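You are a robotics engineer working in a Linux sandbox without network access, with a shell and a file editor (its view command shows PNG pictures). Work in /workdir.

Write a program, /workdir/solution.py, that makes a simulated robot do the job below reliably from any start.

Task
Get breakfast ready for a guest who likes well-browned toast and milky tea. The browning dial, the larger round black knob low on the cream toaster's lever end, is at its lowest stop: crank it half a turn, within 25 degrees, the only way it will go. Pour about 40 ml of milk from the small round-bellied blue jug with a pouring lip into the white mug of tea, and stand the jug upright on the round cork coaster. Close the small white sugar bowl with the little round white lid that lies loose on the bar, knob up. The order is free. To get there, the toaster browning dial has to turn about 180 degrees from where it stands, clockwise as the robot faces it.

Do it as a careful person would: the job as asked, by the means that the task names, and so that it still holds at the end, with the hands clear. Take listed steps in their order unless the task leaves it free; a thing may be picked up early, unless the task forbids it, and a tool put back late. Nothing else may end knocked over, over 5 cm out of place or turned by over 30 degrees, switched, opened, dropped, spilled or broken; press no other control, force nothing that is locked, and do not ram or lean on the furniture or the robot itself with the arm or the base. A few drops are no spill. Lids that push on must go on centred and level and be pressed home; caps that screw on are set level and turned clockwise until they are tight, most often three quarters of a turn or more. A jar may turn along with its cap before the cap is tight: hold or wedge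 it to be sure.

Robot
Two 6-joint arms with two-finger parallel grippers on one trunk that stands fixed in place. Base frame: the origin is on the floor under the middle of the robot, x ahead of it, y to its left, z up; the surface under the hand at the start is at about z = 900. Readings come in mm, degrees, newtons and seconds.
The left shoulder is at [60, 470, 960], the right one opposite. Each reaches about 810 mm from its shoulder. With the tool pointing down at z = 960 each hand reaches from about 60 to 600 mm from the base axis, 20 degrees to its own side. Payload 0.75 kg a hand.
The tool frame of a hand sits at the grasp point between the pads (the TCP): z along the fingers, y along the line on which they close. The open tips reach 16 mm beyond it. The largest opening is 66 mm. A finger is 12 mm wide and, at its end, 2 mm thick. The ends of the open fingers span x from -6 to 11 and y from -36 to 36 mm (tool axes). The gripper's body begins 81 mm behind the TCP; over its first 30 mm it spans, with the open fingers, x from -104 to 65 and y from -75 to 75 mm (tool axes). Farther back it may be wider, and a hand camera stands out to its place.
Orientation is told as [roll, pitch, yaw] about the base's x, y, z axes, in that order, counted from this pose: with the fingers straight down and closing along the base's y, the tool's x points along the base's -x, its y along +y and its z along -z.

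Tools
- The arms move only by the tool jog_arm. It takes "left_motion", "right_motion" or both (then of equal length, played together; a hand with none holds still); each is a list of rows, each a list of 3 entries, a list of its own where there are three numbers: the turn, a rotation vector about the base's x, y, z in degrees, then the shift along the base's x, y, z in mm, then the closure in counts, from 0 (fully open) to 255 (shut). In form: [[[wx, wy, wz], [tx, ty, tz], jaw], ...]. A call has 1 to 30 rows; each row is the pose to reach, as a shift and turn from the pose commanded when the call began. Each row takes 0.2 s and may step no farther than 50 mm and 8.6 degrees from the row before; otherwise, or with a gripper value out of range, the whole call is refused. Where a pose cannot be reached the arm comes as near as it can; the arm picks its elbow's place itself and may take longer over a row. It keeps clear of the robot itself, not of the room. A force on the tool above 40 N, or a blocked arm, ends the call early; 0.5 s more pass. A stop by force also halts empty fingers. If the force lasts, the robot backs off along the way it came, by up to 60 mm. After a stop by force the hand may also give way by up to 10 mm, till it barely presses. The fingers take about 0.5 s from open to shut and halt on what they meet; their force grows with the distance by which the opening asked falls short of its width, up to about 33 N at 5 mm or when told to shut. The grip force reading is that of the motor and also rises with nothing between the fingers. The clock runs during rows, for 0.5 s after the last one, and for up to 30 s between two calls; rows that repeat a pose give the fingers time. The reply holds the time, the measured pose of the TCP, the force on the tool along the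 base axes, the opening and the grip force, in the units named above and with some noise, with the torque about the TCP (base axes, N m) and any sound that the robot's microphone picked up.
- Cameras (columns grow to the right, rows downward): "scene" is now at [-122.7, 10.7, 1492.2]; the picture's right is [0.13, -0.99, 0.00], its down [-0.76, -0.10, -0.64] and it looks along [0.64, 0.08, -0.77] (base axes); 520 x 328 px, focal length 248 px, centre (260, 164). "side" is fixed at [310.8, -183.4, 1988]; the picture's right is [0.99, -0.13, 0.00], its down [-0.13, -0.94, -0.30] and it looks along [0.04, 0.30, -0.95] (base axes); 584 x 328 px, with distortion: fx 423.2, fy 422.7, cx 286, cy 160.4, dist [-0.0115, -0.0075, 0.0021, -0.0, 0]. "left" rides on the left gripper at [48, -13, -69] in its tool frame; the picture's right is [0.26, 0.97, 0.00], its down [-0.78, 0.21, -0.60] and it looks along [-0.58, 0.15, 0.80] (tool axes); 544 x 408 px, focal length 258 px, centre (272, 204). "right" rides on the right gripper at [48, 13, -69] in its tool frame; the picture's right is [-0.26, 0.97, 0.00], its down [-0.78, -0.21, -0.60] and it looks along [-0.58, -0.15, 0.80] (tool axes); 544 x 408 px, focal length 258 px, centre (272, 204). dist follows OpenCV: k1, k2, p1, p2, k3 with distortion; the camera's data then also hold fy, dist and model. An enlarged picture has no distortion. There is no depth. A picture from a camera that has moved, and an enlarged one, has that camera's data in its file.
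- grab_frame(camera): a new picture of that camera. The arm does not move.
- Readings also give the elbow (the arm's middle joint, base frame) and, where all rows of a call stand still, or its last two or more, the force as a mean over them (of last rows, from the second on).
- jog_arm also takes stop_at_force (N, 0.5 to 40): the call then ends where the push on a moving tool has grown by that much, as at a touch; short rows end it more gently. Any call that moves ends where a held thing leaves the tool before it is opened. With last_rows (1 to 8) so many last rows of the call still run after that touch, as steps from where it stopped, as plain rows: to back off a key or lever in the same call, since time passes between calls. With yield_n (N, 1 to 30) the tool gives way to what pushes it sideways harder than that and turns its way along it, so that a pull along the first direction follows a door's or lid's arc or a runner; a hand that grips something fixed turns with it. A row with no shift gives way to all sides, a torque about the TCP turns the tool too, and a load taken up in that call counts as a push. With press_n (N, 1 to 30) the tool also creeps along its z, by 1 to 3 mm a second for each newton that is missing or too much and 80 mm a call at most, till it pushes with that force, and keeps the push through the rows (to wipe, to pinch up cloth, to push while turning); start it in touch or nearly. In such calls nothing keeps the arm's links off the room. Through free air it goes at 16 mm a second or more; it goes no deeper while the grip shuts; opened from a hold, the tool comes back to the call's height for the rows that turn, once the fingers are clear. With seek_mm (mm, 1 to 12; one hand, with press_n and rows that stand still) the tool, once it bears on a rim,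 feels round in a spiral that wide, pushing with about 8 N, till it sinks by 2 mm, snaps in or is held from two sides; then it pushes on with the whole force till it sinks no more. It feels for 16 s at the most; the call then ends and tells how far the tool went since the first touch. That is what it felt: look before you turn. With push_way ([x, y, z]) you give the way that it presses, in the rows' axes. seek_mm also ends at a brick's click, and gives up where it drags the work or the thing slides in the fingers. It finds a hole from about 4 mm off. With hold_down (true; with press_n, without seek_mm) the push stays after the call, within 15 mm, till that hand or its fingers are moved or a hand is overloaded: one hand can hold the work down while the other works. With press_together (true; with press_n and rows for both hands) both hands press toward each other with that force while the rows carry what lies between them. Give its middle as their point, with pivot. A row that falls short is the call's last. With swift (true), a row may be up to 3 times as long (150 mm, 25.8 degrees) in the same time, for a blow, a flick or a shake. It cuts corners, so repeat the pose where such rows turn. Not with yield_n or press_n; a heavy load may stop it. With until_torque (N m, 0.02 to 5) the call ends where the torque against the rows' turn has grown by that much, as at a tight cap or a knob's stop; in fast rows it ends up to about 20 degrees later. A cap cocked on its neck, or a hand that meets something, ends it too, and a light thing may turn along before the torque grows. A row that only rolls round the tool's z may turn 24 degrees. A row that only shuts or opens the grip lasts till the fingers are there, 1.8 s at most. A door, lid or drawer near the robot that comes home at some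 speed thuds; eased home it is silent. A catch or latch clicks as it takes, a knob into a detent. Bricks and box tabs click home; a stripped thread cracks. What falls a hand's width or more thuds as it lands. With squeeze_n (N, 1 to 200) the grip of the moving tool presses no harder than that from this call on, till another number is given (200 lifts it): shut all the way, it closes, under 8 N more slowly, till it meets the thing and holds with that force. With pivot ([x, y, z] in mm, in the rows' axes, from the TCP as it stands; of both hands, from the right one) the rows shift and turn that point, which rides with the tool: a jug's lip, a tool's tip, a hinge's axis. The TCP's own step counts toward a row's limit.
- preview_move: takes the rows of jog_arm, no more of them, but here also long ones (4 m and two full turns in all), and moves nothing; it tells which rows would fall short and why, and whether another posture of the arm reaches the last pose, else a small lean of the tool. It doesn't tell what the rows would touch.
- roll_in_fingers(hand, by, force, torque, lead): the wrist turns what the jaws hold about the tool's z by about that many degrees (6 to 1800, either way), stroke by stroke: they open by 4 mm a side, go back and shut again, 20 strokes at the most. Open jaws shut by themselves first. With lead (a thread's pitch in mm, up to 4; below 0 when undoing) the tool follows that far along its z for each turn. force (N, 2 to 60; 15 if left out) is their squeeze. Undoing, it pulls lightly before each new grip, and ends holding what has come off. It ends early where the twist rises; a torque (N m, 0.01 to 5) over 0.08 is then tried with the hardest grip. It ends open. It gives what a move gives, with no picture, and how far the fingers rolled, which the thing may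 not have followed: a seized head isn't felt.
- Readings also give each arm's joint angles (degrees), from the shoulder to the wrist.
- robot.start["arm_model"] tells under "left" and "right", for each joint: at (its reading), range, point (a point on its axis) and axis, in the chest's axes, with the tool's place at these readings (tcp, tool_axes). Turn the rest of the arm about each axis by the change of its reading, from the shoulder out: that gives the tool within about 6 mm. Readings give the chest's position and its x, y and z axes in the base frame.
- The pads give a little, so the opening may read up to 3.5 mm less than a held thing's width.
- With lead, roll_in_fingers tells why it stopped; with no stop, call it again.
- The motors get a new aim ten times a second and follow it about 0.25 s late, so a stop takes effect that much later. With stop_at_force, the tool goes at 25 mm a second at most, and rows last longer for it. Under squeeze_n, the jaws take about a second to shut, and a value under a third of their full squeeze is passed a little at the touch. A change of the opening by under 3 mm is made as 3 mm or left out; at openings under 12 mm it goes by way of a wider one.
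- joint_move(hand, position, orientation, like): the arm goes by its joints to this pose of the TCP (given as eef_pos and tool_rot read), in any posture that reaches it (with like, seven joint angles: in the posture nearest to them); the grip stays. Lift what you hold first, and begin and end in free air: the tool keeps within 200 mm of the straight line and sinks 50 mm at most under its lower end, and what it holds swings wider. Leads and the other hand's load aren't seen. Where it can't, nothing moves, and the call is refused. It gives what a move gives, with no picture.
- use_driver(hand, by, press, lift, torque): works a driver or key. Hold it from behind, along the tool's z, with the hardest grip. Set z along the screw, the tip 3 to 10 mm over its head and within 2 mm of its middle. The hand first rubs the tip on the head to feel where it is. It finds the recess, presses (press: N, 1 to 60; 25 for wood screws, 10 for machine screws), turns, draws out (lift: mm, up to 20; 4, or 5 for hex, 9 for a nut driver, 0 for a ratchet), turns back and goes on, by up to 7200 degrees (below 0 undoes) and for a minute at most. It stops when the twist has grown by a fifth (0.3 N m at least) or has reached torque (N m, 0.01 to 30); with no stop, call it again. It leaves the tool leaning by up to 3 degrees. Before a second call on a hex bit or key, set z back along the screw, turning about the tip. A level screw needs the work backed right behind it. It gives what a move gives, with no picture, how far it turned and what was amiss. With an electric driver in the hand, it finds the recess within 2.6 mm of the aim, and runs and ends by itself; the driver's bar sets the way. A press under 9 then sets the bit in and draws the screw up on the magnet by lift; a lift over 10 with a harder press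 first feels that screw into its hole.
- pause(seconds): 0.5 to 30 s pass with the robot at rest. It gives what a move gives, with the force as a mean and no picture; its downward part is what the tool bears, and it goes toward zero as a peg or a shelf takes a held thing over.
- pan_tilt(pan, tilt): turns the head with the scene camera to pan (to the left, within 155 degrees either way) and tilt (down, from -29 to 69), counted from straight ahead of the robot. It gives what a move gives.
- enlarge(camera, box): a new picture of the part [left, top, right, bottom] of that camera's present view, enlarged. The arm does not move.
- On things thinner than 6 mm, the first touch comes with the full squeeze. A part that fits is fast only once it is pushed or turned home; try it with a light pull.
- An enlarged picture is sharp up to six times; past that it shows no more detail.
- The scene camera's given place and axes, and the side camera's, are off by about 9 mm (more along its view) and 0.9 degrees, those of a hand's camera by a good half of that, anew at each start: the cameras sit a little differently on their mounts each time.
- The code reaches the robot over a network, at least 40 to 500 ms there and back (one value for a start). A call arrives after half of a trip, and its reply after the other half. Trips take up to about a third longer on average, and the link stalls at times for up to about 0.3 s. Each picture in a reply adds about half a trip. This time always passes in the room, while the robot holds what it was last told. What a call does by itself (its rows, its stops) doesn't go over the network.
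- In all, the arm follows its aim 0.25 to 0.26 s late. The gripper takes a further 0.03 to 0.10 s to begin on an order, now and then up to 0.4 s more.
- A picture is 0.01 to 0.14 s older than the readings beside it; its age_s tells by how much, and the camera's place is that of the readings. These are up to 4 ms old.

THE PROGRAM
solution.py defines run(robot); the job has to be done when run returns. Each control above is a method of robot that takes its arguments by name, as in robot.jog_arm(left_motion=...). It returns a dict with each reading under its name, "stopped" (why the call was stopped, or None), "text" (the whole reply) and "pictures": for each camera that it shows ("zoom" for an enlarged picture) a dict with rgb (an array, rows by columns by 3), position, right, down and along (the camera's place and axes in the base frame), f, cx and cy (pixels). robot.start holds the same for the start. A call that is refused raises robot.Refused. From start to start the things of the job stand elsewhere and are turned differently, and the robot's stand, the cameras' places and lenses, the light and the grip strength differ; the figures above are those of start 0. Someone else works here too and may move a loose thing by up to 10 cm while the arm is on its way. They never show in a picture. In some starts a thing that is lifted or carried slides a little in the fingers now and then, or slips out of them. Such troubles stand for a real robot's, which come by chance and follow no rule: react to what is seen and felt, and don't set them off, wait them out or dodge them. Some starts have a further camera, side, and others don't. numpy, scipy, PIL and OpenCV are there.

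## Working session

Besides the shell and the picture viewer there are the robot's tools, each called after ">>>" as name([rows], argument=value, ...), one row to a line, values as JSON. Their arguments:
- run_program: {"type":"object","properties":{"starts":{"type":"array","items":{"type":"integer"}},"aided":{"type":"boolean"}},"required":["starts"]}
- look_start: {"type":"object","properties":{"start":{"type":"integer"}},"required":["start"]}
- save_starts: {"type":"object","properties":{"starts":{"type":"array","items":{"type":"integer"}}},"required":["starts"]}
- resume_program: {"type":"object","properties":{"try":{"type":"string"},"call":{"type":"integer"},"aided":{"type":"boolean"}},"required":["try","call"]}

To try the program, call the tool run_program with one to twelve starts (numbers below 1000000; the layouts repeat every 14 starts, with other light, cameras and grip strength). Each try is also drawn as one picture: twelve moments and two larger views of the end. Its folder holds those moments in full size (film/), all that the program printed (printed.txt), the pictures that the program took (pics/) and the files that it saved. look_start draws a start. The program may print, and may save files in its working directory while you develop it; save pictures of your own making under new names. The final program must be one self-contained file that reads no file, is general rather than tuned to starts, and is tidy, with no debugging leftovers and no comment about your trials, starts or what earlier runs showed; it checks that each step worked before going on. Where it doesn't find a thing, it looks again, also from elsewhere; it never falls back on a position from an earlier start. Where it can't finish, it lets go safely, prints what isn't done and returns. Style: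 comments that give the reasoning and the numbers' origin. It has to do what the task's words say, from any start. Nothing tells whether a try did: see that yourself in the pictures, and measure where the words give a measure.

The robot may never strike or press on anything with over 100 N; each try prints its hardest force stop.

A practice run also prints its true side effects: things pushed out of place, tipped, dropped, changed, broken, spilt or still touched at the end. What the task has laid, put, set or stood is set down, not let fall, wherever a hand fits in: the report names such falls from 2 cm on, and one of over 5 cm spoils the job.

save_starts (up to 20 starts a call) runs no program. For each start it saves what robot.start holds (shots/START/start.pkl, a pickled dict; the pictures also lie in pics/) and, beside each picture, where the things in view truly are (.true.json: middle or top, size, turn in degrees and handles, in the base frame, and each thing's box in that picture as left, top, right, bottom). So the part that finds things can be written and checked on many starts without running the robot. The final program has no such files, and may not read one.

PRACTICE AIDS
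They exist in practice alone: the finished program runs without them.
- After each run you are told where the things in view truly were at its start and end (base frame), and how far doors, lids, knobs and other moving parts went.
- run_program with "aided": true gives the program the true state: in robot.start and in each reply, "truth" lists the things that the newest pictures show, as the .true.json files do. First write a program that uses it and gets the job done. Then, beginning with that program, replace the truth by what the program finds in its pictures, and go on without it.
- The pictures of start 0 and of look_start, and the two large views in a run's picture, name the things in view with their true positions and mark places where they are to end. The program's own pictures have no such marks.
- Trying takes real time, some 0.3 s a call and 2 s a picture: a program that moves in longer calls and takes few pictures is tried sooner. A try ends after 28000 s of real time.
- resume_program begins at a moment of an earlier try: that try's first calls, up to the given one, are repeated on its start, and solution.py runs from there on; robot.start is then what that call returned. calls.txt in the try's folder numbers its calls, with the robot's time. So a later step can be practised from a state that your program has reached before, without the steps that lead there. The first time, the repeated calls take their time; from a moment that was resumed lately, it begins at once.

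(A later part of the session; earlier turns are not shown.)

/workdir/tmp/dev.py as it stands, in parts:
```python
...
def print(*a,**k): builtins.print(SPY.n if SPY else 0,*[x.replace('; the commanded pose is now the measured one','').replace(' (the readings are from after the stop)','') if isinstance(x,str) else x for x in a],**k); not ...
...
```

```bash
cd /workdir && cat src/f_bar.py
```

```text
# ------------------------------------------------ the bar: map and ways across

def apart(one, other):
    return norm((origin(one) - origin(other))[..., :2], axis=-1)


def grounded(pose, eye, height):
    """A fit is least sure along the line of sight: slides it along that line to a known height."""
    ray = origin(pose) - eye
    return standing(shift(*(ray * (height - pose[2, 3]) / ray[2])) @ pose, height)


class Bar:
    """Keeps the map of the things, and takes the hands safely from place to place."""

    GAZES = [{"pan": 0, "tilt": 42}, {"pan": 20, "tilt": 38}, {"pan": -20, "tilt": 46}]  # the first shows all the bar
    LIFT = 20  # of a load over the bar: the coaster's height, and twice what the arm may be off in height

    def __init__(self, robot):
        self.robot = robot
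        self.arms = [Arm(robot, "left"), Arm(robot, "right")]
        self.things = job_things()
        self.mug, self.jug, self.bowl, self.toaster, self.lid, self.coaster = self.things
        self.taken_from, self.taken_at = None, None  # where the held thing stood, and where on it the TCP lay
        self.repeats = 0  # how often the latest trouble has come back

    def begin(self):
        for arm in self.arms:
            arm.calibrate()
            with suppress(Trouble):  # an arm that stays where it is only hides a part of the bar
                self.park(arm)
            arm.calibrate()  # the fingers now have another background; the better fit counts
        self.robot.pan_tilt(**self.GAZES[0])
        self.update()

    def choose(self, plans):
        """Of (cost, plan) pairs, the cheapest plan; while the same trouble keeps coming back, the next ones in turn."""
        return plans and sorted(plans, key=lambda pair: pair[0])[self.repeats % len(plans)][1]

    # Looking with the head

    def head_picture(self, data):
        picture = Picture(data, camera_pose(data))
        corners = grid(*[(-0.8, 0.8)] * 3)
        for arm in self.arms:
            centres, radii = arm.spheres(arm.q)
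            rest = (6, 7, *range(14, len(radii)))  # the fingers' own shape is finer than their spheres
            picture.hide(np.eye(4), [centres[i] + radii[i] * corners for i in rest])
            picture.hide(arm.pose, finger_parts(arm.width))
            if arm.held:
                arm.held.pose = arm.pose @ arm.grip
        return picture

    def head(self):
        return Camera(self.robot, "scene", self.head_picture, 0.9)

    def screen(self, picture, thing, pose):
        """Masks the things that are held or stand between this one and the camera, and the jug on the coaster."""
        for other in (self.mug, self.jug, self.bowl, self.lid):
            if other is not thing and other.pose is not None:
                nearer = apart(other.pose, picture.pose) < apart(pose, picture.pose) - 30
                on_top = thing is self.coaster and apart(other.pose, pose) < 60
                if nearer or on_top or any(arm.held is other for arm in self.arms):
                    picture.hide(other.pose, other.shape.parts)
        return picture

    def close_up(self, camera, thing, pose):
        return self.screen(camera.close_up(apply(pose, thing.shape.middle)), thing, pose)

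    def inspect(self, camera, thing, pose, least):
        """The thing's fit in a close-up of that place, or None."""
        return thing.identify(self.close_up(camera, thing, pose), pose, camera.doubt(pose, 7, 1.5), least)

    def search(self, camera, thing):
        """A thing in plain view has a quality of 0.65 or more; grain, shadows and unlike things give under 0.4."""
        fits = []
        for pose in thing.candidates(camera.wide, COUNTER):
            fits += filter(None, [self.inspect(camera, thing, pose, 0.55)])
            if fits and fits[-1].quality > 0.75:  # other things' outlines match far less
                break
        return max(fits, key=Fit.merit, default=None)

    def find(self, thing, camera):
        """Looks where the thing was, then all over the bar; tells whether it was seen."""
        if thing is self.lid and (self.bowl.shape is CLOSED_BOWL or self.lid_on_bowl()):
            # Lying askew, the lid matches neither form of the bowl; it is still there unless it lies elsewhere.
            fit = self.bowl.shape is BOWL and self.search(camera, thing)
            if not fit or apart(grounded(fit.pose, camera.whole.eye, COUNTER + SEAT), self.bowl.pose) < 35:
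                thing.pose, thing.seen = self.seat(), self.bowl.seen
                return thing.seen
        else:
            fit = thing.pose is not None and self.inspect(camera, thing, standing(thing.pose, thing.pose[2, 3]), 0.45)
            fit = fit or self.search(camera, thing)
        thing.seen = bool(fit)
        if fit:
            on_coaster = thing is self.jug and self.coaster.pose is not None and apart(fit.pose, self.coaster.pose) < 45
            thing.shape = fit.shape
            thing.pose = grounded(fit.pose, camera.whole.eye, COUNTER + COASTER.height * on_coaster)
        return thing.seen

    def lid_on_bowl(self):
        return self.lid.pose is not None and self.lid.pose[2, 3] > COUNTER + SEAT / 2

    def seat(self):
        """The lid's pose on the bowl."""
        return shift(*apply(self.bowl.pose, [0, 0, SEAT]))

    def update(self):
        """Someone may have moved any of the things."""
        camera = self.head()
        for thing in self.things:
            self.find(thing, camera)

    def other_views(self):
        for gaze in self.GAZES[1:]:
            self.robot.pan_tilt(**gaze)
            yield self.head()
        for arm in self.arms:  # from above, nothing hides behind another thing
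            self.travel(arm, shift(320, 240 * arm.outward, 1150) @ pointing(-25 * arm.outward, 90))
            yield Camera(self.robot, arm.side, arm.placed, 3)
            self.park(arm)

    def need(self, *things):
        """Looks from elsewhere for those of these things that the last look has missed."""
        if not all(thing.seen for thing in things):
            with suppress(Trouble):
                for camera in self.other_views():
                    if all([thing.seen or self.find(thing, camera) for thing in things]):
                        break
            self.robot.pan_tilt(**self.GAZES[0])
            for arm in self.arms:
                self.park(arm)
        for thing in things:
            if not thing.seen:
                raise Blocked(f"the {thing.name} is not to be seen")

    # Looking with a hand

    def sight(self, arm, thing, least):
        """Fits the thing in the hand's picture; corrects the arm's error and the thing's place.

        Returns the picture, placed so that it agrees with the map, or None if
        too little of the thing shows, or its fit is under the least quality.
        """
        picture = self.screen(arm.picture(), thing, thing.pose)
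        effect = -lever(origin(thing.pose) - origin(arm.pose)) @ arm.effect(arm.q)
        cov = effect @ arm.cov @ effect.T + spread(*thing.doubt)
        fit = locate(picture, thing.shape, thing.pose, cov)
        if fit.quality < 0.8:  # the search covers shifts only; a hand that leans by 5 degrees more needs a longer pull
            pulled = Fit(picture, thing.shape, fit.pose, thing.pose, cov, (8, 8, 8, 6, 6, 5, 4, 3, 2, 1.5, 1, 1))
            fit = max(fit, pulled, key=Fit.merit)
        if fit.quality < least or fit.seen < 0.05 or fit.surprise > 6:
            return None
        relative = inv(arm.pose) @ fit.pose
        arm.learn(fit, effect, cov)
        # What the arm's error doesn't explain is the thing's own; but what stands flat stays so.
        seen = arm.pose @ relative
        thing.pose = seen if lean(thing.pose) > 1 else standing(seen, thing.pose[2, 3])
        thing.pose[:2, 3] += (apply(seen, thing.shape.middle) - apply(thing.pose, thing.shape.middle))[:2]
        picture.pose = thing.pose @ inv(fit.pose) @ picture.pose
        return picture

    def expect(self, arm, thing, least=0.45):
        """A sight that has to succeed. Fitted where the thing no longer is, its shape gives under 0.25."""
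        picture = self.sight(arm, thing, least)
        if not picture:
            raise Moved(thing)
        return picture

    def check_grip(self, arm):
        """Measures how the held thing sits in the fingers now."""
        fit = in_fingers(arm.picture(), arm.held.shape, arm.pose, arm.grip)
        if fit.quality < 0.55 or arm.width < 10:
            raise Trouble(f"the {arm.held.name} is not in the fingers as it was")
        arm.held.pose, arm.grip = fit.pose, inv(arm.pose) @ fit.pose
        if apply(arm.grip, self.taken_at)[2] > 7:  # the fingers reach 14 mm past the jug's middle
            raise Trouble(f"the {arm.held.name} has slid toward the fingers' ends")

    def watch_load(self, arm, camera):
        """Corrects the arm's error by where the head sees the thing in its fingers."""
        arm.refresh()
        expected = arm.pose @ arm.grip
        effect = lever(origin(expected) - origin(arm.pose)) @ arm.effect(arm.q)
        cov = effect @ arm.cov @ effect.T + camera.doubt(expected, 1.5, 1)
        fit = locate(self.close_up(camera, arm.held, expected), arm.held.shape, expected, cov)
        if fit.quality > 0.5 and fit.seen > 0.25 and fit.surprise < 5:
            arm.learn(fit, effect, cov)

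    def confirm(self, camera, thing):
        """The head's close-up of a thing that a hand may partly hide; None if too little shows."""
        picture = self.close_up(camera, thing, thing.pose)
        fit = locate(picture, thing.shape, thing.pose, camera.doubt(thing.pose, 5, 3))
        if fit.seen < 0.25:
            return None
        if fit.quality < 0.33:  # the arm's shadow alone brings it down to 0.45
            raise Moved(thing)
        thing.pose = grounded(fit.pose, picture.eye, thing.pose[2, 3])
        picture.pose = thing.pose @ inv(fit.pose) @ picture.pose
        return picture

    # Keeping clear

    def clearance(self, arm, q, grip=None, load=None, ignore=()):
        """The least distance of hand, forearm and load from the things on the bar; loads pass over the coaster."""
        centres, radii = arm.spheres(q, grip, load.spheres if load else ())
        ignore = [*ignore, load, self.coaster] if load else ignore
        hand = len(HAND_SPHERES)
        least = (centres[..., :hand, 2] - radii[:hand] - COUNTER).min(-1)
        known = [thing for thing in self.things if thing.pose is not None]
        blocks = [(thing.pose, block) for thing in known if thing not in ignore for block in thing.blocks]
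        # Behind the job's things stand kettle, teapot and the like: stay out, or 260 mm above.
        back = max([thing.pose[0, 3] for thing in known] + [450]) + 115
        blocks.append((shift(back, 0, COUNTER), (500, 0, 500, 1500, 0, 260)))
        for pose, (x, y, half_x, half_y, corner, height) in blocks:
            local = (centres - origin(pose)) @ pose[:3, :3]
            aside = norm(np.maximum(abs(local[..., :2] - (x, y)) - (half_x, half_y), 0), axis=-1) - corner
            above = local[..., 2] - height
            distance = np.where((aside > 0) & (above > 0), np.hypot(aside, above), np.maximum(aside, above))
            least = np.minimum(least, (distance - radii).min(-1))
        return least

    def travel(self, arm, goal, bent=1):
        """Goes up, across and down to that tool pose, no higher than it takes to keep clear."""
        start, routes = arm.pose, []
        for height in (0, *range(1025, 1280, 25)):
            first, last = (arm.raised(end, height - end[2, 3]) for end in (start, goal))
            up, down = arm.solve(straight(start, first, 12)), arm.solve(straight(last, goal, 12), bent)
            across = arm.solve(arm.sweep(first, last)) if arm.held else np.linspace(up[-1], down[0], 40)
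            path = np.vstack([up, across, down])
            clear = self.clearance(arm, path, arm.grip, arm.held)
            # Only next to its ends may the way be as narrow as they are.
            tool = origin(arm.forward(path))
            wanted = np.minimum.reduce([np.full(len(path), 30)] + [
                clear[end] - 3 + 0.1 * norm(tool - tool[end], axis=1) for end in (0, -1)])
            if abs(np.diff(path, axis=0)).max() < 45:  # no joint has to swing round through its end
                routes.append((min(0, (clear - wanted).min()), -height, up, across, down))
                if routes[-1][0] == 0:
                    break
        shortfall, _, up, across, down = max(routes, key=lambda route: route[:2], default=(-99,) * 5)
        if shortfall < -15:
            raise Trouble(f"there is no clear way for the {arm.side} arm")
        if arm.held:
            arm.follow(np.vstack([up, across, down]))
        else:
            arm.follow(up, 30)
            arm.jump(down[0])
            arm.follow(down, 25)

    def carry(self, arm, goal):
        """Travels with the load just over the bar for the longest free stretch, so that it can't fall far."""
        ends = [shift(0, 0, COUNTER + self.LIFT - (end @ arm.grip)[2, 3]) @ end for end in (arm.pose, goal)]
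        low = arm.sweep(*ends)
        q = arm.solve(low)
        free = (self.clearance(arm, q, arm.grip, arm.held) > 30) & (arm.slack(q) > 0)
        stretches = np.split(low, np.flatnonzero(np.diff(free)) + 1)[0 if free[0] else 1::2]
        stretch = max(stretches, key=len, default=low[:1])
        if apart(stretch[0] @ arm.grip, stretch[-1] @ arm.grip) > 50:
            for pose in (stretch[0], stretch[-1]):
                if stride(step_between(arm.pose, pose[None])) > 10:
                    self.travel(arm, pose)
        self.travel(arm, goal)

    def park(self, arm):
        """High up and out to the side, where the arm hides nothing from the head."""
        rest = shift(290, 520 * arm.outward, 1215) @ pointing(10 * arm.outward, 70)
        if norm(origin(arm.pose) - origin(rest)) < 60:
            return
        if any(thing.pose is not None for thing in self.things):
            self.travel(arm, rest)
        else:
            arm.jump(arm.solve(rest, 1))

    # Taking and leaving

    def take(self, arm, thing, tool, way, widths):
        """Grips the thing at the tool pose that `tool()` gives, coming along `way`, and lifts it."""
        def short(distance):
            return shift(*(-distance * unit(way))) @ tool()

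        # The first look is from far enough for the arm's whole error.
        self.travel(arm, arm.raised(short(105), 15))
        for distance in (45, 0):
            self.expect(arm, thing)
            arm.glide(short(distance), 12)
            arm.settle(short(distance))
        self.expect(arm, thing)
        arm.settle(tool())
        if norm(origin(arm.pose) - origin(tool())) > 5:
            raise Trouble(f"the hand doesn't get to the {thing.name}")
        arm.set_jaw(SHUT)
        if not widths[0] < arm.width < widths[1]:
            raise Trouble(f"the fingers closed to {arm.width} mm, which doesn't fit the {thing.name}")
        arm.held, arm.grip = thing, inv(arm.pose) @ thing.pose
        self.taken_from, self.taken_at = thing.pose, origin(inv(arm.grip))
        self.check_grip(arm)
        arm.glide(arm.raised(arm.pose, self.LIFT), 8)
        self.check_grip(arm)

    def leave(self, arm, place):
        """Lowers the held thing from just above that pose, and lets go."""
        if (arm.pose @ arm.grip)[2, 3] > place[2, 3] + 8:
            arm.settle(shift(0, 0, 12) @ place @ inv(arm.grip), origin(arm.grip))
        arm.touch_down(place @ inv(arm.grip))
        arm.held.pose, arm.held = place, None
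        self.withdraw(arm)

    def withdraw(self, arm):
        if arm.jaw == SHUT:
            arm.set_jaw(AJAR if arm.width < 30 else OPEN)
        if self.clearance(arm, arm.q) < 60:
            arm.back_off()
        if arm.jaw != OPEN:
            arm.set_jaw(OPEN)
        self.park(arm)

    def let_go(self):
        """After trouble: what is still held goes back to where it stood, and the hands go clear."""
        for arm in self.arms:
            for _ in range(3):  # the way back may meet trouble of its own
                with suppress(Trouble):
                    if arm.held and arm.width < 10:
                        arm.held.pose, arm.held = standing(arm.pose @ arm.grip, COUNTER), None
                    if arm.held:
                        with suppress(Trouble):
                            self.check_grip(arm)
                        if norm(origin(arm.pose @ arm.grip) - origin(self.taken_from)) > 35:
                            self.carry(arm, shift(0, 0, self.LIFT) @ self.taken_from @ inv(arm.grip))
                        self.leave(arm, self.taken_from)
                    else:
                        self.withdraw(arm)
                    break
```

```bash
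cd /workdir && cat src/d_arm.py
```

```text
# -------------------------------------------------------------------- arms
# Lengths, the upper arm's bend and the ranges (less a few degrees) are those of
# robot.start["arm_model"], with the left arm's readings mirrored onto the right.

UPPER_ARM, FOREARM, HAND, BEND = 305.9, 300.0, 199.7, 11.23
LOWEST, HIGHEST = np.array([[-175, -104, 2, -175, -105, -175], [175, 70, 178, 175, 126, 175.0]])
STRETCH = UPPER_ARM + FOREARM - 6  # farther out the elbow is too straight to steer by
# The straighter the elbow, the more force the joints' friction reads as. With the jug held it is
# 28 N where the wrist is EASY_REACH from the shoulder, and the 40 N that stop a move at FULL_REACH.
EASY_REACH, FULL_REACH = 545, 582
DOWN = ry(180)  # the pose from which roll, pitch and yaw are counted
OPEN, AJAR, SHUT = 0, 100, 255  # jaw counts; ajar is 40 mm

# Spheres (x, y, z, radius) in the tool frame that cover the open hand: fingers,
# slide rail, the camera, the bracket opposite it, and the motors up to the wrist.
HAND_SPHERES = np.array(
    [(x, side * y, z, r) for side in (1, -1) for x, y, z, r in [
        (4, 34, 12, 5), (2, 38, -2, 9), (0, 43, -20, 16), (3, 48, -46, 26), (-6, 50, -72, 20),
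        (-6, 70, -95, 18), (-6, 35, -97, 22), (54, 14, -79, 15)]]
    + [(25, 0, -100, 25), (-45, 0, -112, 25), (-82, 0, -105, 30), (0, 0, -125, 38), (0, 0, -165, 36),
       (0, 0, -200, 38)], float)


def stride(steps):
    """The size of steps, where a degree counts as 6 mm: about the ratio of a row's two limits."""
    return np.maximum(norm(steps[:, :3], axis=1), 6 * norm(steps[:, 3:], axis=1))


class Arm:
    """One arm: its kinematics, its true pose as far as known, and its moves.

    The true pose is the read one plus an error that a Kalman filter learns from
    pictures. Its state: six joint offsets, a shift against the head camera's
    map, and a step that holds only near the posture of the last look.
    """

    LOCAL = np.array([3, 3, 3, 0.8, 0.8, 0.8])  # what joint offsets leave unexplained

    def __init__(self, robot, side):
        self.robot, self.side = robot, side
        self.outward = 1 if side == "left" else -1
        self.signs = np.array([-1, 1, 1, -1, 1, -1]) if side == "left" else np.ones(6)
        self.shoulder = shift(60, 470 * self.outward, 960)
        self.read(robot.start)
        self.aim, self.jaw, self.stopped = self.q, OPEN, None
        self.held, self.grip = None, None  # the thing in the fingers and its pose in the tool frame
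        self.mount = inv(self.reading) @ camera_pose(robot.start["pictures"][side])  # the camera's given place
        self.camera, self.camera_quality = self.mount, 0.55  # to beat: a fit to one finger alone gives 0.5
        # Sized to the "some millimetres and 2 to 6 degrees" that the readings are off.
        self.state, self.last_look = np.zeros(15), self.q
        self.cov = spread(1.3, 1.3, 1.6, 2.6, 2.2, 2.6, 16, 12, 2, *self.LOCAL)

    # Kinematics

    def frames(self, q):
        """Each joint's frame, and last the tool's."""
        q = np.moveaxis(q, -1, 0)
        waist = self.shoulder @ rz(q[0])
        elbow = waist @ ry(q[1] + BEND) @ shift(0, 0, UPPER_ARM) @ ry(q[2] - BEND)
        forearm = elbow @ shift(0, 0, FOREARM) @ rz(q[3])
        wrist = forearm @ ry(q[4])
        return waist, waist, elbow, forearm, wrist, wrist, wrist @ rz(q[5]) @ shift(0, 0, HAND)

    def forward(self, q):
        return self.frames(q)[-1]

    def wrist(self, pose):
        """The wrist's centre as seen from the shoulder."""
        return apply(pose, [0, 0, -HAND]) - origin(self.shoulder)

    def inverse(self, pose, bent):
        """Joint angles with the wrist bent down (1) or up (-1); out of reach, the nearest."""
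        wrist = self.wrist(pose)
        span = np.clip(norm(wrist, axis=-1), 50, STRETCH)
        slope = np.degrees(np.arctan2(norm(wrist[..., :2], axis=-1), wrist[..., 2]))
        above, below = (np.degrees(np.arccos((a * a + span ** 2 - b * b) / (2 * a * span)))
                        for a, b in ((UPPER_ARM, FOREARM), (FOREARM, UPPER_ARM)))
        rest = ry(-slope - below) @ rz(-bearing(wrist)) @ pose
        return np.stack([bearing(wrist), slope - above - BEND, above + below + BEND, bearing(bent * rest[..., :2, 2]),
                         bent * lean(rest), bearing(bent * rest[..., 2, :2] * [-1, 1])], -1)

    def effect(self, q):
        """How the filter's state moves the tool at these joint angles."""
        *joints, tool = self.frames(q)
        columns = []
        for frame, axis in zip(joints, (2, 1, 1, 2, 1, 2)):
            axis = frame[..., :3, axis]
            columns.append(np.concatenate([np.radians(np.cross(axis, origin(tool) - origin(frame))), axis], -1))
        same = np.broadcast_to(np.eye(6), q.shape[:-1] + (6, 6))
        return np.concatenate([np.stack(columns, -1), same[..., :3], same * self.nearness(q)[..., None, None]], -1)

    def nearness(self, q):
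        apart = step_between(self.forward(self.last_look), self.forward(q)) / np.repeat([200, 50], 3)
        return np.exp(-np.sum(apart ** 2, -1))

    def true(self, q):
        return nudge(self.forward(q), self.effect(q) @ self.state)

    def solve(self, pose, bent=None):
        """The joint readings at which the tool truly has that pose."""
        bent = bent or self.bent
        q = self.inverse(pose, bent)
        for _ in range(2):
            q = self.inverse(nudge(pose, -self.effect(q) @ self.state), bent)
        return q

    def slack(self, q):
        """Room to the nearest limit: degrees to a joint's end or a straight wrist, or 2.5 mm of reach each."""
        reach = FULL_REACH - norm(self.wrist(self.forward(q)), axis=-1)
        return np.min([np.minimum(q - LOWEST, HIGHEST - q).min(-1), abs(q[..., 4]) - 8, reach / 2.5], 0)

    def raised(self, pose, rise):
        """The pose lifted by that much; far out it is also drawn in, so that rising never strains the reach."""
        wrist, rise = self.wrist(pose) - self.state[6:9], max(rise, 0)
        span = max(EASY_REACH, norm(wrist) - 0.3 * rise)
        most = np.sqrt(max(span ** 2 - (wrist[2] + rise) ** 2, 1))
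        return shift(*(wrist[:2] * min(0, most / norm(wrist[:2]) - 1)), rise) @ pose

    def sweep(self, start, end, count=40):
        """Poses from start to end on an arc about the shoulder; an upright load stays upright."""
        ends, rests = [], []
        for pose in (start, end):
            wrist, azimuth = self.wrist(pose), bearing(pose[:3, 2])
            ends.append([bearing(wrist), norm(wrist[:2]), wrist[2], wrap(azimuth - bearing(wrist))])
            rests.append(rz(-azimuth) @ shift(*-origin(pose)) @ pose)
        swing, out, up, aside = np.linspace(*ends, count).T
        return self.shoulder @ rz(swing) @ shift(out, 0, up) @ rz(aside) @ straight(*rests, count) @ shift(0, 0, HAND)

    def spheres(self, q, grip=None, load=()):
        """Centres and radii of spheres that cover hand, forearm and a load."""
        pose, elbow = self.true(q), origin(self.frames(q)[2])[..., None, :]
        hand = apply(pose, HAND_SPHERES[:, :3])
        centres = [hand, elbow + (hand[..., -1:, :] - elbow) * np.linspace(0, 0.85, 6)[:, None]]
        radii = [HAND_SPHERES[:, 3], np.full(6, 38)]
        if len(load):
            centres.append(apply(pose @ grip, load[:, :3]))
            radii.append(load[:, 3])
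        return np.concatenate(centres, -2), np.concatenate(radii)

    # Readings and pictures

    def read(self, reply):
        self.reading = shift(*reply[self.side + "_eef_pos"])
        self.reading[:3, :3] = Rotation.from_euler("xyz", reply[self.side + "_tool_rot"], degrees=True).as_matrix()
        self.reading = self.reading @ DOWN
        self.bent = 1 if reply[self.side + "_joint angles"][5] >= 0 else -1
        self.q = self.inverse(self.reading, self.bent)  # finer than the joint readings, which are rounded
        self.width = reply[self.side + "_width"]

    @property
    def pose(self):
        return self.true(self.q)

    def calibrate(self):
        """Finds the camera's place on the hand from where the open fingers show."""
        picture = Picture(self.robot.grab_frame(camera=self.side)["pictures"][self.side], self.mount)
        fingers, cov = finger_edges(self.width), spread(7, 7, 7, 1, 1, 1)
        offsets = grid(*[around_zero(reach, 1.3) for reach in (22, 18, 26)])  # four times the usual error
        for i in peaks(offsets, rate(picture, fingers, np.eye(4), offsets, 1.3), 6, 4):
            fit = Fit(picture, fingers, shift(*offsets[i]), np.eye(4), cov, (4, 4, 3, 3, 2, 1.5, 1, 0.7))
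            if fit.quality > self.camera_quality:
                self.camera, self.camera_quality = inv(fit.pose) @ self.mount, fit.quality

    def picture(self):
        return self.placed(self.robot.grab_frame(camera=self.side)["pictures"][self.side])

    def placed(self, data):
        self.reading = camera_pose(data) @ inv(self.mount)  # the arm may have crept since its last reply
        self.q = self.inverse(self.reading, self.bent)
        self.refresh()
        picture = Picture(data, self.pose @ self.camera)
        picture.hide(self.pose, finger_parts(self.width))
        return picture

    def refresh(self):
        """Before a look: the local error has faded as the arm left the place where it was measured."""
        keep = np.r_[np.ones(9), np.full(6, self.nearness(self.q))]
        self.state, self.last_look = keep * self.state, self.q
        self.cov = keep[:, None] * self.cov * keep + np.diag((1 - keep ** 2) * np.r_[np.zeros(9), self.LOCAL ** 2])

    def learn(self, fit, effect, cov):
        """Kalman update from a fit whose prior had covariance cov and depends so on the state."""
        gain = self.cov @ effect.T @ inv(cov)
        self.state = self.state + gain @ fit.step
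        self.cov = self.cov - gain @ (cov - fit.cov) @ gain.T

    # Moves

    def call(self, command, aim, **arguments):
        try:
            reply = getattr(self.robot, command)(**arguments)
        except self.robot.Refused as refusal:
            raise Trouble(f"a move of the {self.side} arm was refused: {refusal}") from refusal
        self.read(reply)
        self.stopped = reply["stopped"]
        self.aim = self.q if self.stopped else aim
        if self.stopped:
            raise Trouble(f"the {self.side} arm was stopped: {self.stopped}")

    def jump(self, q):
        """Goes by the joints, for long ways with an empty hand."""
        pose = self.forward(q)
        angles = Rotation.from_matrix((pose @ DOWN)[:3, :3]).as_euler("xyz", degrees=True)
        self.call("joint_move", q, hand=self.side, position=origin(pose).tolist(), orientation=angles.tolist(),
                  like=np.insert(q * self.signs, 2, 0).tolist())

    def send(self, aims):
        """One row for each aim, or more where a row's limits of 50 mm and 8.6 degrees ask for it."""
        ends = np.vstack([self.aim, aims])
        steps = step_between(self.forward(ends[:-1]), self.forward(ends[1:]))
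        aims = np.vstack([np.linspace(start, end, int(size / 42) + 2)[1:]
                          for start, end, size in zip(ends, ends[1:], stride(steps))])
        for first in range(0, len(aims), 30):
            batch = aims[first:first + 30]
            steps = step_between(self.forward(self.aim), self.forward(batch))
            rows = [[step[3:].tolist(), step[:3].tolist(), int(self.jaw)] for step in steps]
            self.call("jog_arm", batch[-1], **{self.side + "_motion": rows})

    def trailing(self, q):
        """The least and most by which friction leaves each joint's reading beyond its aim.

        Measured in slow moves to and fro; the shoulder trails the more, the
        farther out it has to lift the hand and the heavier the load is.
        """
        out = norm((apply(self.forward(q), [0, 0, -120]) - origin(self.shoulder))[:2])
        sag = 0.003 * out * (self.held.mass if self.held else 0)
        return (np.array([-0.2, -0.3 + 0.001 * out + sag, -0.15, -0.25, -0.15, -0.2]),
                np.array([0.2, -0.45 + 0.0063 * out + sag, 0.8, 0.25, 0.4, 0.2]))

    def follow(self, path, pace=15.0):
        """Leads the readings along a path of joint angles at about `pace` mm a row.

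        Far out, friction alone can stop the arm in free air. There, and only
        there, it goes on more slowly after a stop.
        """
        path = np.atleast_2d(path)
        for tries_left in (2, 1, 0):
            try:
                return self.lead(path, pace)
            except Trouble:
                far_out = norm(self.wrist(self.reading)) > EASY_REACH + 15
                if not (tries_left and far_out and "force" in (self.stopped or "")):
                    raise
                path, pace = path[min(norm(path - self.q, axis=1).argmin() + 1, len(path) - 1):], pace / 2

    def lead(self, path, pace):
        if self.stopped:  # rows count from the aim, which is unknown after a stop: set a new one
            self.jump(self.q - np.mean(self.trailing(self.q), 0))
        path = np.vstack([self.q, path])
        poses = self.forward(path)
        length = np.cumsum(np.r_[0, stride(step_between(poses[:-1], poses[1:])) + 1e-6])
        count = int(length[-1] / pace) + (3 if length[-1] > pace else 1)
        speed = np.minimum(np.minimum(np.arange(count), np.arange(count)[::-1]) + 1, 3)  # eases in and out
        places = np.cumsum(speed) / speed.sum() * length[-1]
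        path = np.transpose([np.interp(places, length, joint) for joint in path.T])
        lag, last, aims = self.q - self.aim, self.q, []
        least, most = self.trailing(self.q)
        under, over = np.minimum(lag - least, 0), np.maximum(lag - most, 0)  # a load adds its own share
        for q in path:
            # A joint that turns back has to be led across its whole band of friction.
            least, most = self.trailing(q)
            lag = np.clip(lag - 6 * (q - last), least + under, most + over)
            aims.append(np.clip(q - lag, LOWEST, HIGHEST))
            last = q
        self.send(aims)

    def glide(self, pose, pace=15.0):
        """Moves the tool in a straight line."""
        self.follow(self.solve(straight(self.pose, pose, 12)[1:]), pace)

    def settle(self, pose, point=(0, 0, 0), within=1.0):
        """Brings a point that rides on the tool to where it belongs at that pose.

        The big joints stick and slip by 2 to 3 mm at the hand, so the rest is
        made up with the wrist alone, for under a degree of lean.
        """
        for _ in range(5):
            wrist = apply(self.pose, [0, 0, -HAND])
            have, want = apply(self.pose, point) - wrist, apply(pose, point) - wrist
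            spin = np.degrees(np.cross(unit(have), unit(want)))
            if norm(self.wrist(self.pose) - self.wrist(pose)) > 3.5 * within:
                self.follow(self.solve(pose))
            elif np.radians(norm(spin)) * norm(have) > within:
                turned = nudge(self.reading @ shift(0, 0, -HAND), np.r_[0, 0, 0, spin]) @ shift(0, 0, HAND)
                self.follow(self.inverse(turned, self.bent))
            else:
                break

    def touch_down(self, pose):
        """Lowers the load to that tool pose, and on until something holds the tool up.

        The arm gives about 1 mm per newton, so this presses only lightly.
        """
        for depth in (5, 10, 15, 20):
            self.glide(shift(0, 0, -depth) @ pose, 4)
            if self.pose[2, 3] > pose[2, 3] - depth + 3:
                break
        self.send([self.q - np.clip(self.q - self.aim, *self.trailing(self.q))])  # stops pressing

    def set_jaw(self, jaw):
        self.jaw = jaw
        self.send([self.aim] * 3)

    def back_off(self):
        """Back and up at 38 degrees, which clears handles, rims and the toaster's lever."""
        x, y, z = -70 * pointing(bearing(self.pose[:3, 2]), 38)[:3, 2]
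        self.glide(self.raised(shift(x, y, 0) @ self.pose, z), 10)
```

```bash
cd /workdir && cat tmp/dbg.py | head -120; echo ......; cat tmp/dev.py | head -60; cat tmp/mont.py; cat src/h_dial.py
```

```text
def true_pose(t):
    off={'milk jug':18.5,'mug':19.}.get(t['name'],0)
    return shift(t['centre'][0],t['centre'][1],900)@rz(t['yaw'])@shift(-off,0,0)
def draw(p,items,scale=1):
    im=cv2.resize(p.rgb,None,fx=scale,fy=scale,interpolation=cv2.INTER_CUBIC)
    for shape,pose in items:
        P,N,o=p.outline(shape,pose); uv,_=p.project(P); sh=p.shows(uv)
        for (u,v),oo,s in zip(uv*scale-.5,o,sh):
            if abs(u)<5000 and abs(v)<5000: cv2.circle(im,(int(round(u)),int(round(v))),1 if scale>1 else 0,(255,255,0) if not s else (255,0,0) if oo else (0,255,0),-1)
    return im
def show(name,p,items,scale=1): cv2.imwrite(name,draw(p,items,scale)[...,::-1])
......
import pickle, time, builtins, traceback
np.set_printoptions(suppress=True,linewidth=220,precision=1,legacy='1.25')
LOG=[]; _detail=open('detail.txt','w',buffering=1)
def note(*a): builtins.print(SPY.n if SPY else 0,*a,file=_detail)
def print(*a,**k): builtins.print(SPY.n if SPY else 0,*[x.replace('; the commanded pose is now the measured one','').replace(' (the readings are from after the stop)','') if isinstance(x,str) else x for x in a],**k); note('>>',*a)
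class Spy:
    def __init__(s,r): s.r=r; s.start=r.start; s.Refused=r.Refused; s.n=0; s.t=0; s.real={}
    def __getattr__(s,name):
        def f(**k):
            t0=time.time(); r=getattr(s.r,name)(**k); s.n+=1; s.real[name]=s.real.get(name,0)+time.time()-t0; s.t=r.get('t',s.t)
            if r.get('stopped'): note('STOPPED',r['stopped'])
            if 'heard' in r['text']: note([l for l in r['text'].split('\n') if 'heard' in l])
            LOG.append(('call',s.n,name,k,{a:b for a,b in r.items() if a not in('truth',)})); return r
        return f
SPY=None
_locate=locate
def locate(picture,shape,prior,cov):
    f=_locate(picture,shape,prior,cov)
    name=([k for k in ('JUG','MUG','BOWL','LID','COASTER','PANEL','CLOSED_BOWL') if globals()[k] is shape]+['plain'])[0]
    LOG.append(('fit',SPY.n,name,dict(f=picture.f,cx=picture.centre[0],cy=picture.centre[1]),picture.pose,np.packbits(picture.hidden),prior,cov,f.pose,f.quality))
    note('  fit',name,'hand' if picture.f<400 else 'head',sys._getframe(1).f_code.co_name,'q%.2f s%.2f z%.1f'%(f.quality,f.seen,f.surprise),f.step)
    return f
import sys
def spy(cls,name,after,loud=False):
    old=getattr(cls,name)
    def new(self,*a,**k):
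        r=old(self,*a,**k); (print if loud else note)(name,*after(self,r,*a,**k)); return r
    setattr(cls,name,new)
spy(Arm,'settle',lambda s,r,pose,point=(0,0,0),w=1:(apply(s.pose,point)-apply(pose,point),step_between(pose,s.pose)[3:]))
spy(Arm,'touch_down',lambda s,r,pose:(step_between(pose,s.pose),))
spy(Arm,'set_jaw',lambda s,r,j:(j,s.width))
spy(Arm,'calibrate',lambda s,r:(round(s.camera_quality,2),step_between(s.mount,s.camera)))
spy(Dial,'read_mark',lambda s,r,p:(round(s.mark),round(s.turned)))
spy(Dial,'plan',lambda s,r:(r and (r[:3],r[3].side,r[4]),))
spy(Lid,'plan',lambda s,r:(r[0].side,r[1:]))
spy(Milk,'measure',lambda s,r,*a:(r,s.first_level,'ml %.1f tilt %.1f'%(s.poured,s.tilt)))
_take=Bar.take
def take(self,arm,thing,tool,way,w):
    g=inv(thing.pose)@tool(); print('take',thing.name,arm.side,origin(thing.pose)[:2],'dip',round(lean(g)-90),'aside',round(wrap(bearing(g[:3,2])-180))); _take(self,arm,thing,tool,way,w); note('grip vs plan',step_between(inv(g),arm.grip))
Bar.take=take
_pour=Milk.pour
def pour(self,hold):
    print('pour',np.array(self.best_pour(hold))); _pour(self,hold); print('poured %.1f tilt %.1f'%(self.poured,self.tilt))
Milk.pour=pour
_tl=tea_level
def tea_level(p,m):
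    r=_tl(p,m); LOG.append(('tea',SPY.n,p.pose,np.packbits(p.hidden),m,r)); note('  tea',r); return r
spy(Bar,'travel',lambda s,r,arm,goal,bent=1:(arm.side,step_between(goal,arm.pose),'clear',s.clearance(arm,arm.q,arm.grip,arm.held).round()))
spy(Bar,'update',lambda s,r:[(t.name,t.seen,None if t.pose is None else origin(t.pose)) for t in s.things])
spy(Bar,'begin',lambda s,r:[(t.name,t.seen,None if t.pose is None else origin(t.pose)) for t in s.things])
_run=run
def devrun(robot,body):
    global SPY
    SPY=Spy(robot); t=time.time()
    try: body(SPY)
    finally: pickle.dump(LOG,open('log.pkl','wb')); print('robot t',round(SPY.t),'real',round(time.time()-t),'cpu',round(time.process_time()))
def run(robot): devrun(robot,_run)
import cv2,glob,sys,numpy as np
import os; os.path.exists(sys.argv[1]) and os.remove(sys.argv[1])
out=sys.argv[1]; cols=int(sys.argv[2]); w=int(sys.argv[3]); fs=sys.argv[4:]
ims=[]
for f in fs:
    a=cv2.imread(f); h=int(round(a.shape[0]*w/a.shape[1])); a=cv2.resize(a,(w,h),interpolation=cv2.INTER_AREA if w<a.shape[1] else cv2.INTER_CUBIC)
    cv2.putText(a,f.split('/')[-1][:-4],(3,12),0,.4,(0,255,255),1); ims.append(a)
H=max(a.shape[0] for a in ims); ims=[np.pad(a,((0,H-a.shape[0]),(0,0),(0,0))) for a in ims]
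while len(ims)%cols: ims.append(ims[0]*0)
cv2.imwrite(out,np.vstack([np.hstack(ims[i:i+cols]) for i in range(0,len(ims),cols)]))
# -------------------------------------------------------------------- dial

class Dial:
    """Turns the browning dial in strokes, and reads its white mark after each.

    The dial is only 38 mm above the bar, too low for a level hand. So the fingers
    dip by 30 degrees, the most at which the hand stays clear of the toaster's
    lever, and the hand swings on a cone about the dial's axis.
    """

    name = "the dial"
    GOAL, NEAR_ENOUGH = 180, 8  # the task allows 25
    DIP, GAP = 30, 2.0  # gap: from the fingers' upper corners to the toaster
    ROLLS = np.arange(-30, 36, 5)  # farther round, the hand comes within 10 mm of the bar

    def __init__(self, bar, milk):
        self.bar, self.toaster, self.milk = bar, bar.toaster, milk
        self.mark, self.turned, self.gap = None, 0.0, self.GAP

    def tool(self, roll, back=0):
        """The way back rises steeply, to lift the wrist over what stands behind it."""
        axis = self.toaster.pose @ shift(0, 0, DIAL_HEIGHT) @ rx(roll)
        return axis @ shift(-self.gap - 0.7 * back, 0, 1 + 0.7 * back) @ pointing(0, self.DIP) @ shift(1.1, 0, -16)

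    def plan(self):
        """The best free stroke: its first and last roll, the roll to come and go at, the arm and its wrist's bend."""
        plans = []
        for arm in self.bar.arms:
            for bent in (-1, 1):
                q = arm.solve(np.stack([self.tool(self.ROLLS, back) for back in (0, 10, 35, 70)]), bent)
                ease = np.minimum(arm.slack(q) + 3, self.bar.clearance(arm, q, ignore=[self.toaster]))
                for i, j in zip(*np.triu_indices(len(self.ROLLS), 3)):
                    entry = i + ease[:, i:j + 1].min(0).argmax()
                    least = min(ease[:2, i:j + 1].min(), ease[:, entry].min())
                    strokes = np.ceil(self.GOAL / (self.ROLLS[j] - self.ROLLS[i]))
                    if least > 7:
                        plans.append((3 * strokes - min(least, 16), (*self.ROLLS[[i, j, entry]], arm, bent)))
        return self.bar.choose(plans)

    def read_mark(self, picture):
        """Follows the white line that runs from 3 to 10 mm out on the dial's face."""
        angles = np.arange(0, 360, 2)
        face = self.toaster.pose @ shift(-DIAL_DEPTH, 0, DIAL_HEIGHT)
        pixels, _ = picture.project(apply(face @ rx(angles), [(0, 0, r) for r in np.arange(4.5, 9)]))
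        light = np.sort(picture.sample(pixels)[..., 0] - 9 * ~picture.shows(pixels), 1)[:, 1:-1].mean(1)
        light = np.maximum(light - np.median(light), 0)
        if light.max() < 0.15:  # even in the hand's shadow it gives 0.4
            raise Trouble("the dial's mark is not to be seen")
        off = wrap(angles - angles[light.argmax()])
        mark = angles[light.argmax()] + np.average(off, weights=light ** 2 * (abs(off) < 25))
        if self.mark is not None:
            self.turned += wrap(mark - self.mark)
        self.mark = mark

    def check_stroke(self, arm):
        """Reads the mark. If the toaster has given way, the fingers have pushed it, and keep that much farther off."""
        expected = inv(self.toaster.pose) @ arm.pose
        self.read_mark(self.bar.expect(arm, self.toaster))
        pushed = (expected - inv(self.toaster.pose) @ arm.pose)[0, 3]
        if pushed > 2.5:  # two looks at a toaster that stands still differ by about 1 mm
            self.gap += pushed

    def swing(self, arm, start, end, back, pace):
        if abs(end - start) > 1:
            arm.follow(arm.solve(self.tool(np.linspace(start, end, 13)[1:], back)), pace)

    def lack(self):
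        return f"the dial has turned {self.turned:.0f} degrees" * bool(abs(self.GOAL - self.turned) > self.NEAR_ENOUGH)

    def do(self):
        """Turns the dial to its goal; if the jug stands in the hand's way, it moves the jug instead."""
        bar = self.bar
        bar.need(self.toaster)
        plan = self.plan()
        if not plan:
            # The hand is 180 wide, and the jug's handle stands 75 off its axis.
            if not bar.jug.seen or abs(bar.jug.pose[1, 3] - self.toaster.pose[1, 3]) > 180:
                raise Blocked("there is no room for a hand at the dial")
            bar.need(bar.mug, bar.coaster)
            self.milk.do(lambda places: abs(places[:, 1, 3] - self.toaster.pose[1, 3]) > 190)
            return
        first, last, entry, arm, bent = plan
        bar.travel(arm, self.tool(entry, 110), bent)
        arm.set_jaw(AJAR)
        for back in (45, 10):
            bar.expect(arm, self.toaster)
            arm.glide(self.tool(entry, back), 10)
        self.read_mark(bar.expect(arm, self.toaster))
        roll = entry
        for _ in range(16):  # the shortest strokes, of 15 degrees, take 12
            if not self.lack():
                break
            rest = self.GOAL - self.turned
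            stroke = rest / np.ceil(abs(rest) / (last - first + 3))
            start = (first + last - stroke) / 2
            self.swing(arm, roll, start, 10, 25)
            bar.expect(arm, self.toaster)
            arm.glide(self.tool(start), 5)
            bar.expect(arm, self.toaster)
            arm.settle(self.tool(start), (0, 0, 12))
            arm.set_jaw(SHUT)
            roll = start + stroke
            if arm.width < 12:  # the dial is 23 wide: the fingers have missed it
                roll, self.gap = start, self.GAP
            self.swing(arm, start, roll, 0, 18)
            arm.set_jaw(AJAR)
            arm.glide(self.tool(roll, 10), 8)
            self.check_stroke(arm)
        self.swing(arm, roll, entry, 10, 25)
        bar.withdraw(arm)
```

View /workdir/runs/026_start233/film.png

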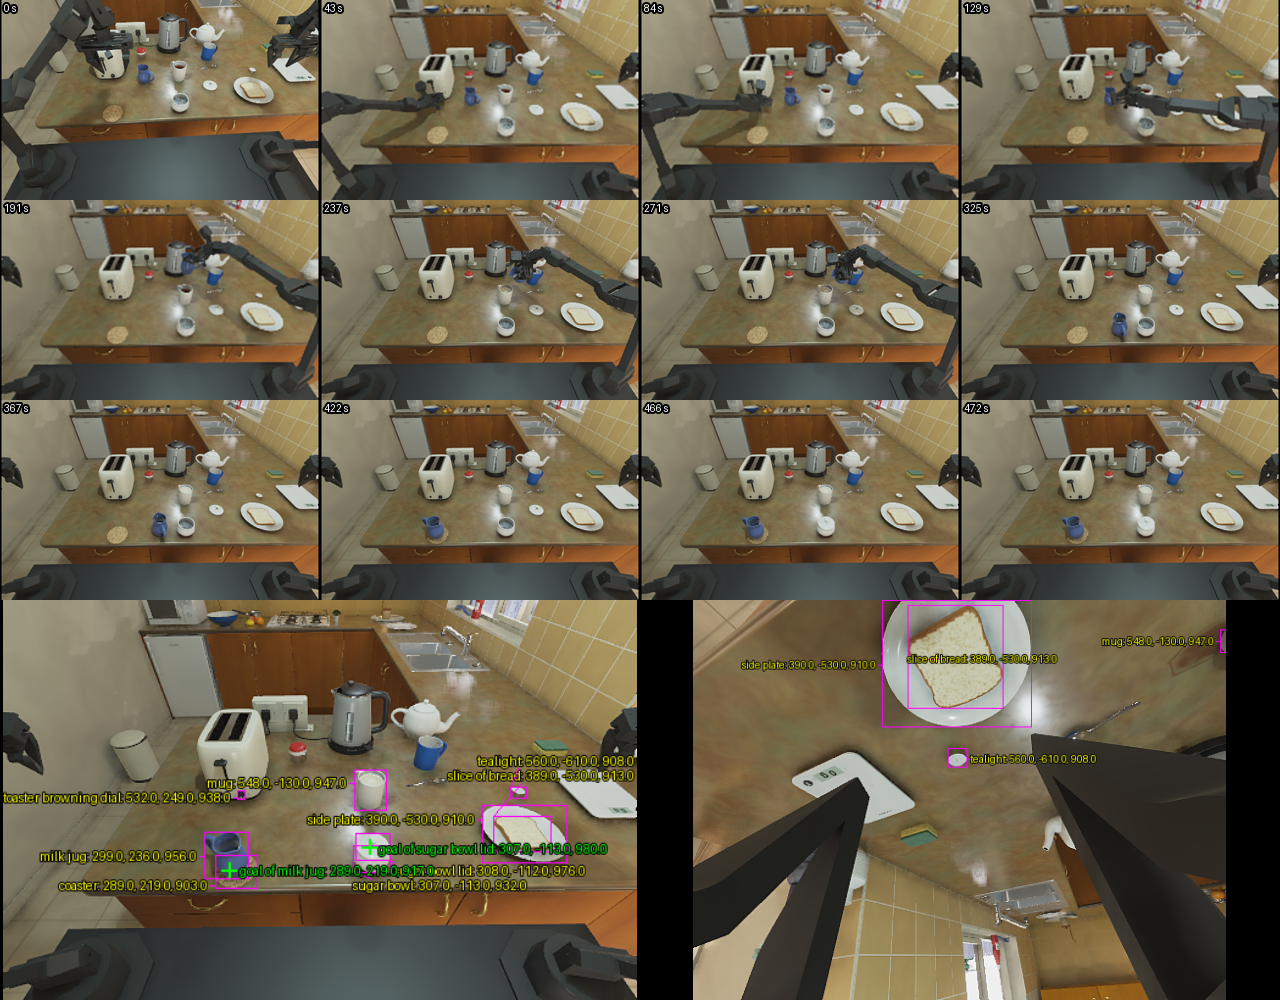

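```bash
cd /workdir && for s in 222 232 225 233; do echo "== $s"; awk '{c=substr($4,1,1); if($4=="jog_arm")c="j"; if($4=="joint_move")c="M"; if($4=="grab_frame")c="g"; if($4=="enlarge")c="e"; if($4=="pan_tilt")c="P"; if(($1-1)%50==0) printf "\n%d(%ds) ",$1,$2; printf "%s",c} END{print ""}' runs/026_start$s/calls.txt; done; cat runs/026_start233/pics/$(ls runs/026_start233/pics | sed -n 201p)
```

```text
== 222

1(0s) gMggMgPgeeeeeeeeejMjgjjgjjgjgjgjjjjjggjjjjjjjjjjjj
51(110s) jjMjgeeeeeejMjgjjjjjgjgjjjjgjgjjjggejjjjjjjjjjMjge
101(188s) eeeeejMjjgjgjgjgjgjjjjgjgjgjjjjjjgjgjgjjjjgjgjgjjj
151(273s) jjgjjjjMjgeeeeeegejMjgjjjgjjgjjjjgjgjjggejjggeejjg
201(357s) ejggejjjjjggeejjjgejggejjjjjjggeejjjgejggejjjjMjjj
251(440s) ggeejjjgejggejjjjjggeejjjgejggejjgjjjggejjjjjjjjMj
301(532s) geeeeeegejMjgjgjjjgjgjgjjggejjggeejjgejggejjjjggee
351(609s) jjjgejggejjjjggeejjjgejgjjjggeejjjjjjjjjjMjgeeeeee
401(689s) gejMjgjjgjjjjjjgjjjgjggjjggjggegjjjjjjjMjgeeeeegeg
451(754s) ege
== 232

1(0s) gMggMgPgeeeeeeeeejMjjgjgjgjgjgjjjjgjgjgjjjjgjgjgjj
51(79s) jjjjjjjgjgjgjjjjjgjjjjMjgeeeeeegejMjgjgjjjjgjjjgjg
101(157s) jjggejggeejjgejggejjjjjggeejjjgejggejjjjjjggeejjjg
151(233s) ejggejjjjjggeejjjgejggejjjjjggeejjjgejggejjjjggeej
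201(319s) jjgejggejjMjjjggeejjjgejgjjjggejjjjjjjjjjMjgeeeeee
251(401s) gejMjgjjjjgjjgjjjjjgjgjjjggeejjjjjjjjMjgeeeeeegejM
301(466s) jgjgjjjgjgjggjggjggegjjjjjjjMjgeeeeegegege
== 225

1(0s) gMggMgPgeeeeeeeeeeeeejMjjgjgjgjgjgjjjjgjgjgjjjjjgj
51(57s) gjgjjjjjgjgjgjjjjgjgjgjjjjjjjgjgjgjjjjgjgjgjjjjjgj
101(119s) gjgjjjjjjgjgjgjjjjgjjjjMjgeeeeeeeeeeePgeeeeePgejMj
151(168s) gjgjgjjjgjgjjggejjjjjjjjjjMjgeeeeeeeeeeePgePgejMjg
201(215s) jjgjjjgjgjgjggejjggeejjjjjggeejjggeejjggeejjggeejj
251(282s) jgejgjjjgjjjjjjjjjjMjgeeeeeeeeeeeePgePgejMjgjjgjjj
301(335s) gjgjgjggejggeejjjjjjggeejjjgejjgjjjjjjjjjjjMjgeeee
351(402s) eeeeeeePgePgejMjgjjjgjjjgjjjgjgjjjjggeejjjjjjjMjge
401(454s) eeeeegejMjgjjjjjgjgjjgjggjggjggegjjjjjjjMjgeeeeeee
451(498s) eeeegePgePgege
== 233

1(0s) gMggMgPgeeeeeeeeejMjjgjgjgjgjgjjjjjjjjgjgjgjjjjjjj
51(72s) gjgjgjjjjjgjgjgjjjjjgjjjjMjgeeeeeegejMjgjjgjjjgjjg
101(144s) jjjjjMjgeeeeeegejMjgjjjjjjgjjjjjgjgjgjjggejggeejjj
151(206s) jjggeejjggeejjggeejjggeejjjgejggejjjjjjggeejjggeej
201(268s) jjgejggejjjjjjggeejjjgejjgjjjggejjjjjjMjgeeeeeegej
251(335s) MjgjjjgjjgjgjggjjjjjMjgeeeeeegejMjgjgjjjjgjjjgjgjj
301(402s) jggeejjjjjjjjMjgeeeeeegejMjgjjjgjgjgjggjjggjggegjj
351(455s) jjjjjMjgeeeeegegege
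{"position": [-113.7, -0.1, 1505.0], "right": [-0.0005, -1.0, 0.0], "down": [-0.6681, 0.0004, -0.7441], "along": [0.7441, -0.0004, -0.6681], "f": 1422.2, "cx": 12.1, "cy": 212.4, "age_s": 0.04}
```

```bash
cd /workdir && sed -n 236,254p runs/026_start222/calls.txt | tr '\n' ';'; echo; sed -n 200,218p runs/026_start232/calls.txt | tr '\n' ';'; echo; ls runs/026_start222/pics | grep png | awk -F_ '$1>=230 && $1<=260' | tr '\n' ' '; echo; ls runs/026_start232/pics | grep png | awk -F_ '$1>=200 && $1<=220' | tr '\n' ' '; echo; ls runs/026_start222/pics | grep png | awk -F_ '$1>=25 && $1<=60' | tr '\n' ' '; echo;  ls runs/026_start233/pics | grep png | awk -F_ '$1>=88 && $1<=115' | tr '\n' ' '; echo;  ls runs/026_start225/pics | grep png | awk -F_ '$1>=155 && $1<=180' | tr '\n' ' '
```

```text
236 415.7 s jog_arm;237 416.1 s grab_frame;238 416.7 s enlarge;239 419.9 s jog_arm;240 420.2 s grab_frame;241 420.9 s grab_frame;242 421.5 s enlarge;243 424.8 s jog_arm;244 426.0 s jog_arm;245 427.1 s jog_arm;246 428.8 s jog_arm;247 429.9 s joint_move;248 433.6 s jog_arm;249 438.0 s jog_arm;250 440.5 s jog_arm;251 440.9 s grab_frame;252 441.6 s grab_frame;253 442.2 s enlarge;254 443.0 s enlarge;
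200 317.0 s jog_arm;201 319.5 s jog_arm;202 322.6 s jog_arm;203 322.9 s grab_frame;204 323.4 s enlarge;205 326.8 s jog_arm;206 327.1 s grab_frame;207 327.7 s grab_frame;208 328.2 s enlarge;209 331.4 s jog_arm;210 333.2 s jog_arm;211 334.3 s joint_move;212 340.7 s jog_arm;213 343.6 s jog_arm;214 346.0 s jog_arm;215 346.4 s grab_frame;216 347.0 s grab_frame;217 347.5 s enlarge;218 348.2 s enlarge;
232_scene.png 233_zoom.png 235_right.png 236_scene.png 237_zoom.png 243_right.png 244_scene.png 245_zoom.png 246_zoom.png 250_scene.png 251_zoom.png 253_right.png 254_scene.png 255_zoom.png 
204_right.png 205_scene.png 206_zoom.png 207_zoom.png 211_scene.png 212_zoom.png 214_right.png 215_scene.png 216_zoom.png 
025_left.png 029_left.png 033_left.png 035_left.png 038_left.png 047_left.png 048_left.png 
096_scene.png 097_zoom.png 098_zoom.png 099_zoom.png 100_zoom.png 101_zoom.png 102_zoom.png 103_scene.png 104_zoom.png 109_right.png 112_right.png 
155_zoom.png 156_zoom.png 157_zoom.png 158_zoom.png 159_zoom.png 160_zoom.png 161_zoom.png 163_scene.png 164_zoom.png 165_zoom.png 166_zoom.png 167_zoom.png 168_zoom.png 170_scene.png 171_zoom.png 175_left.png 177_left.png 180_left.png 
```

```bash
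cd /workdir && cat > tmp/around.py <<'E'
import sys,glob,os
def pics(run):
    calls=[l.split() for l in open(run+'/calls.txt')]
    n=[int(c[0]) for c in calls if c[3] in('grab_frame','enlarge')]
    fs=[f for f in sorted(glob.glob(run+'/pics/*.png')) if not os.path.basename(f).startswith('000')]
    return n,fs
if __name__=='__main__':
    n,fs=pics(sys.argv[1]); print(len(n),len(fs),file=sys.stderr)
    d=dict(zip(n,fs)); print(' '.join(d[int(k)] for k in sys.argv[2:]))
E
for s in 222 232 225 233; do python3 tmp/around.py runs/026_start$s 1; ls runs/026_start$s/pics | grep png | head -8 | tr '\n' ' '; echo; done
```

```text
runs/026_start222/pics/001_left.png
000_left.png 000_right.png 000_scene.png 000_side.png 001_left.png 003_left.png 004_right.png 007_right.png 
runs/026_start232/pics/001_left.png
000_left.png 000_right.png 000_scene.png 000_side.png 001_left.png 003_left.png 004_right.png 007_right.png 
runs/026_start225/pics/001_left.png
000_left.png 000_right.png 000_scene.png 000_side.png 001_left.png 003_left.png 004_right.png 006_right.png 
runs/026_start233/pics/001_left.png
000_left.png 000_right.png 000_scene.png 000_side.png 001_left.png 003_left.png 004_right.png 007_right.png 203 203
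161 161
226 226
173 173
```

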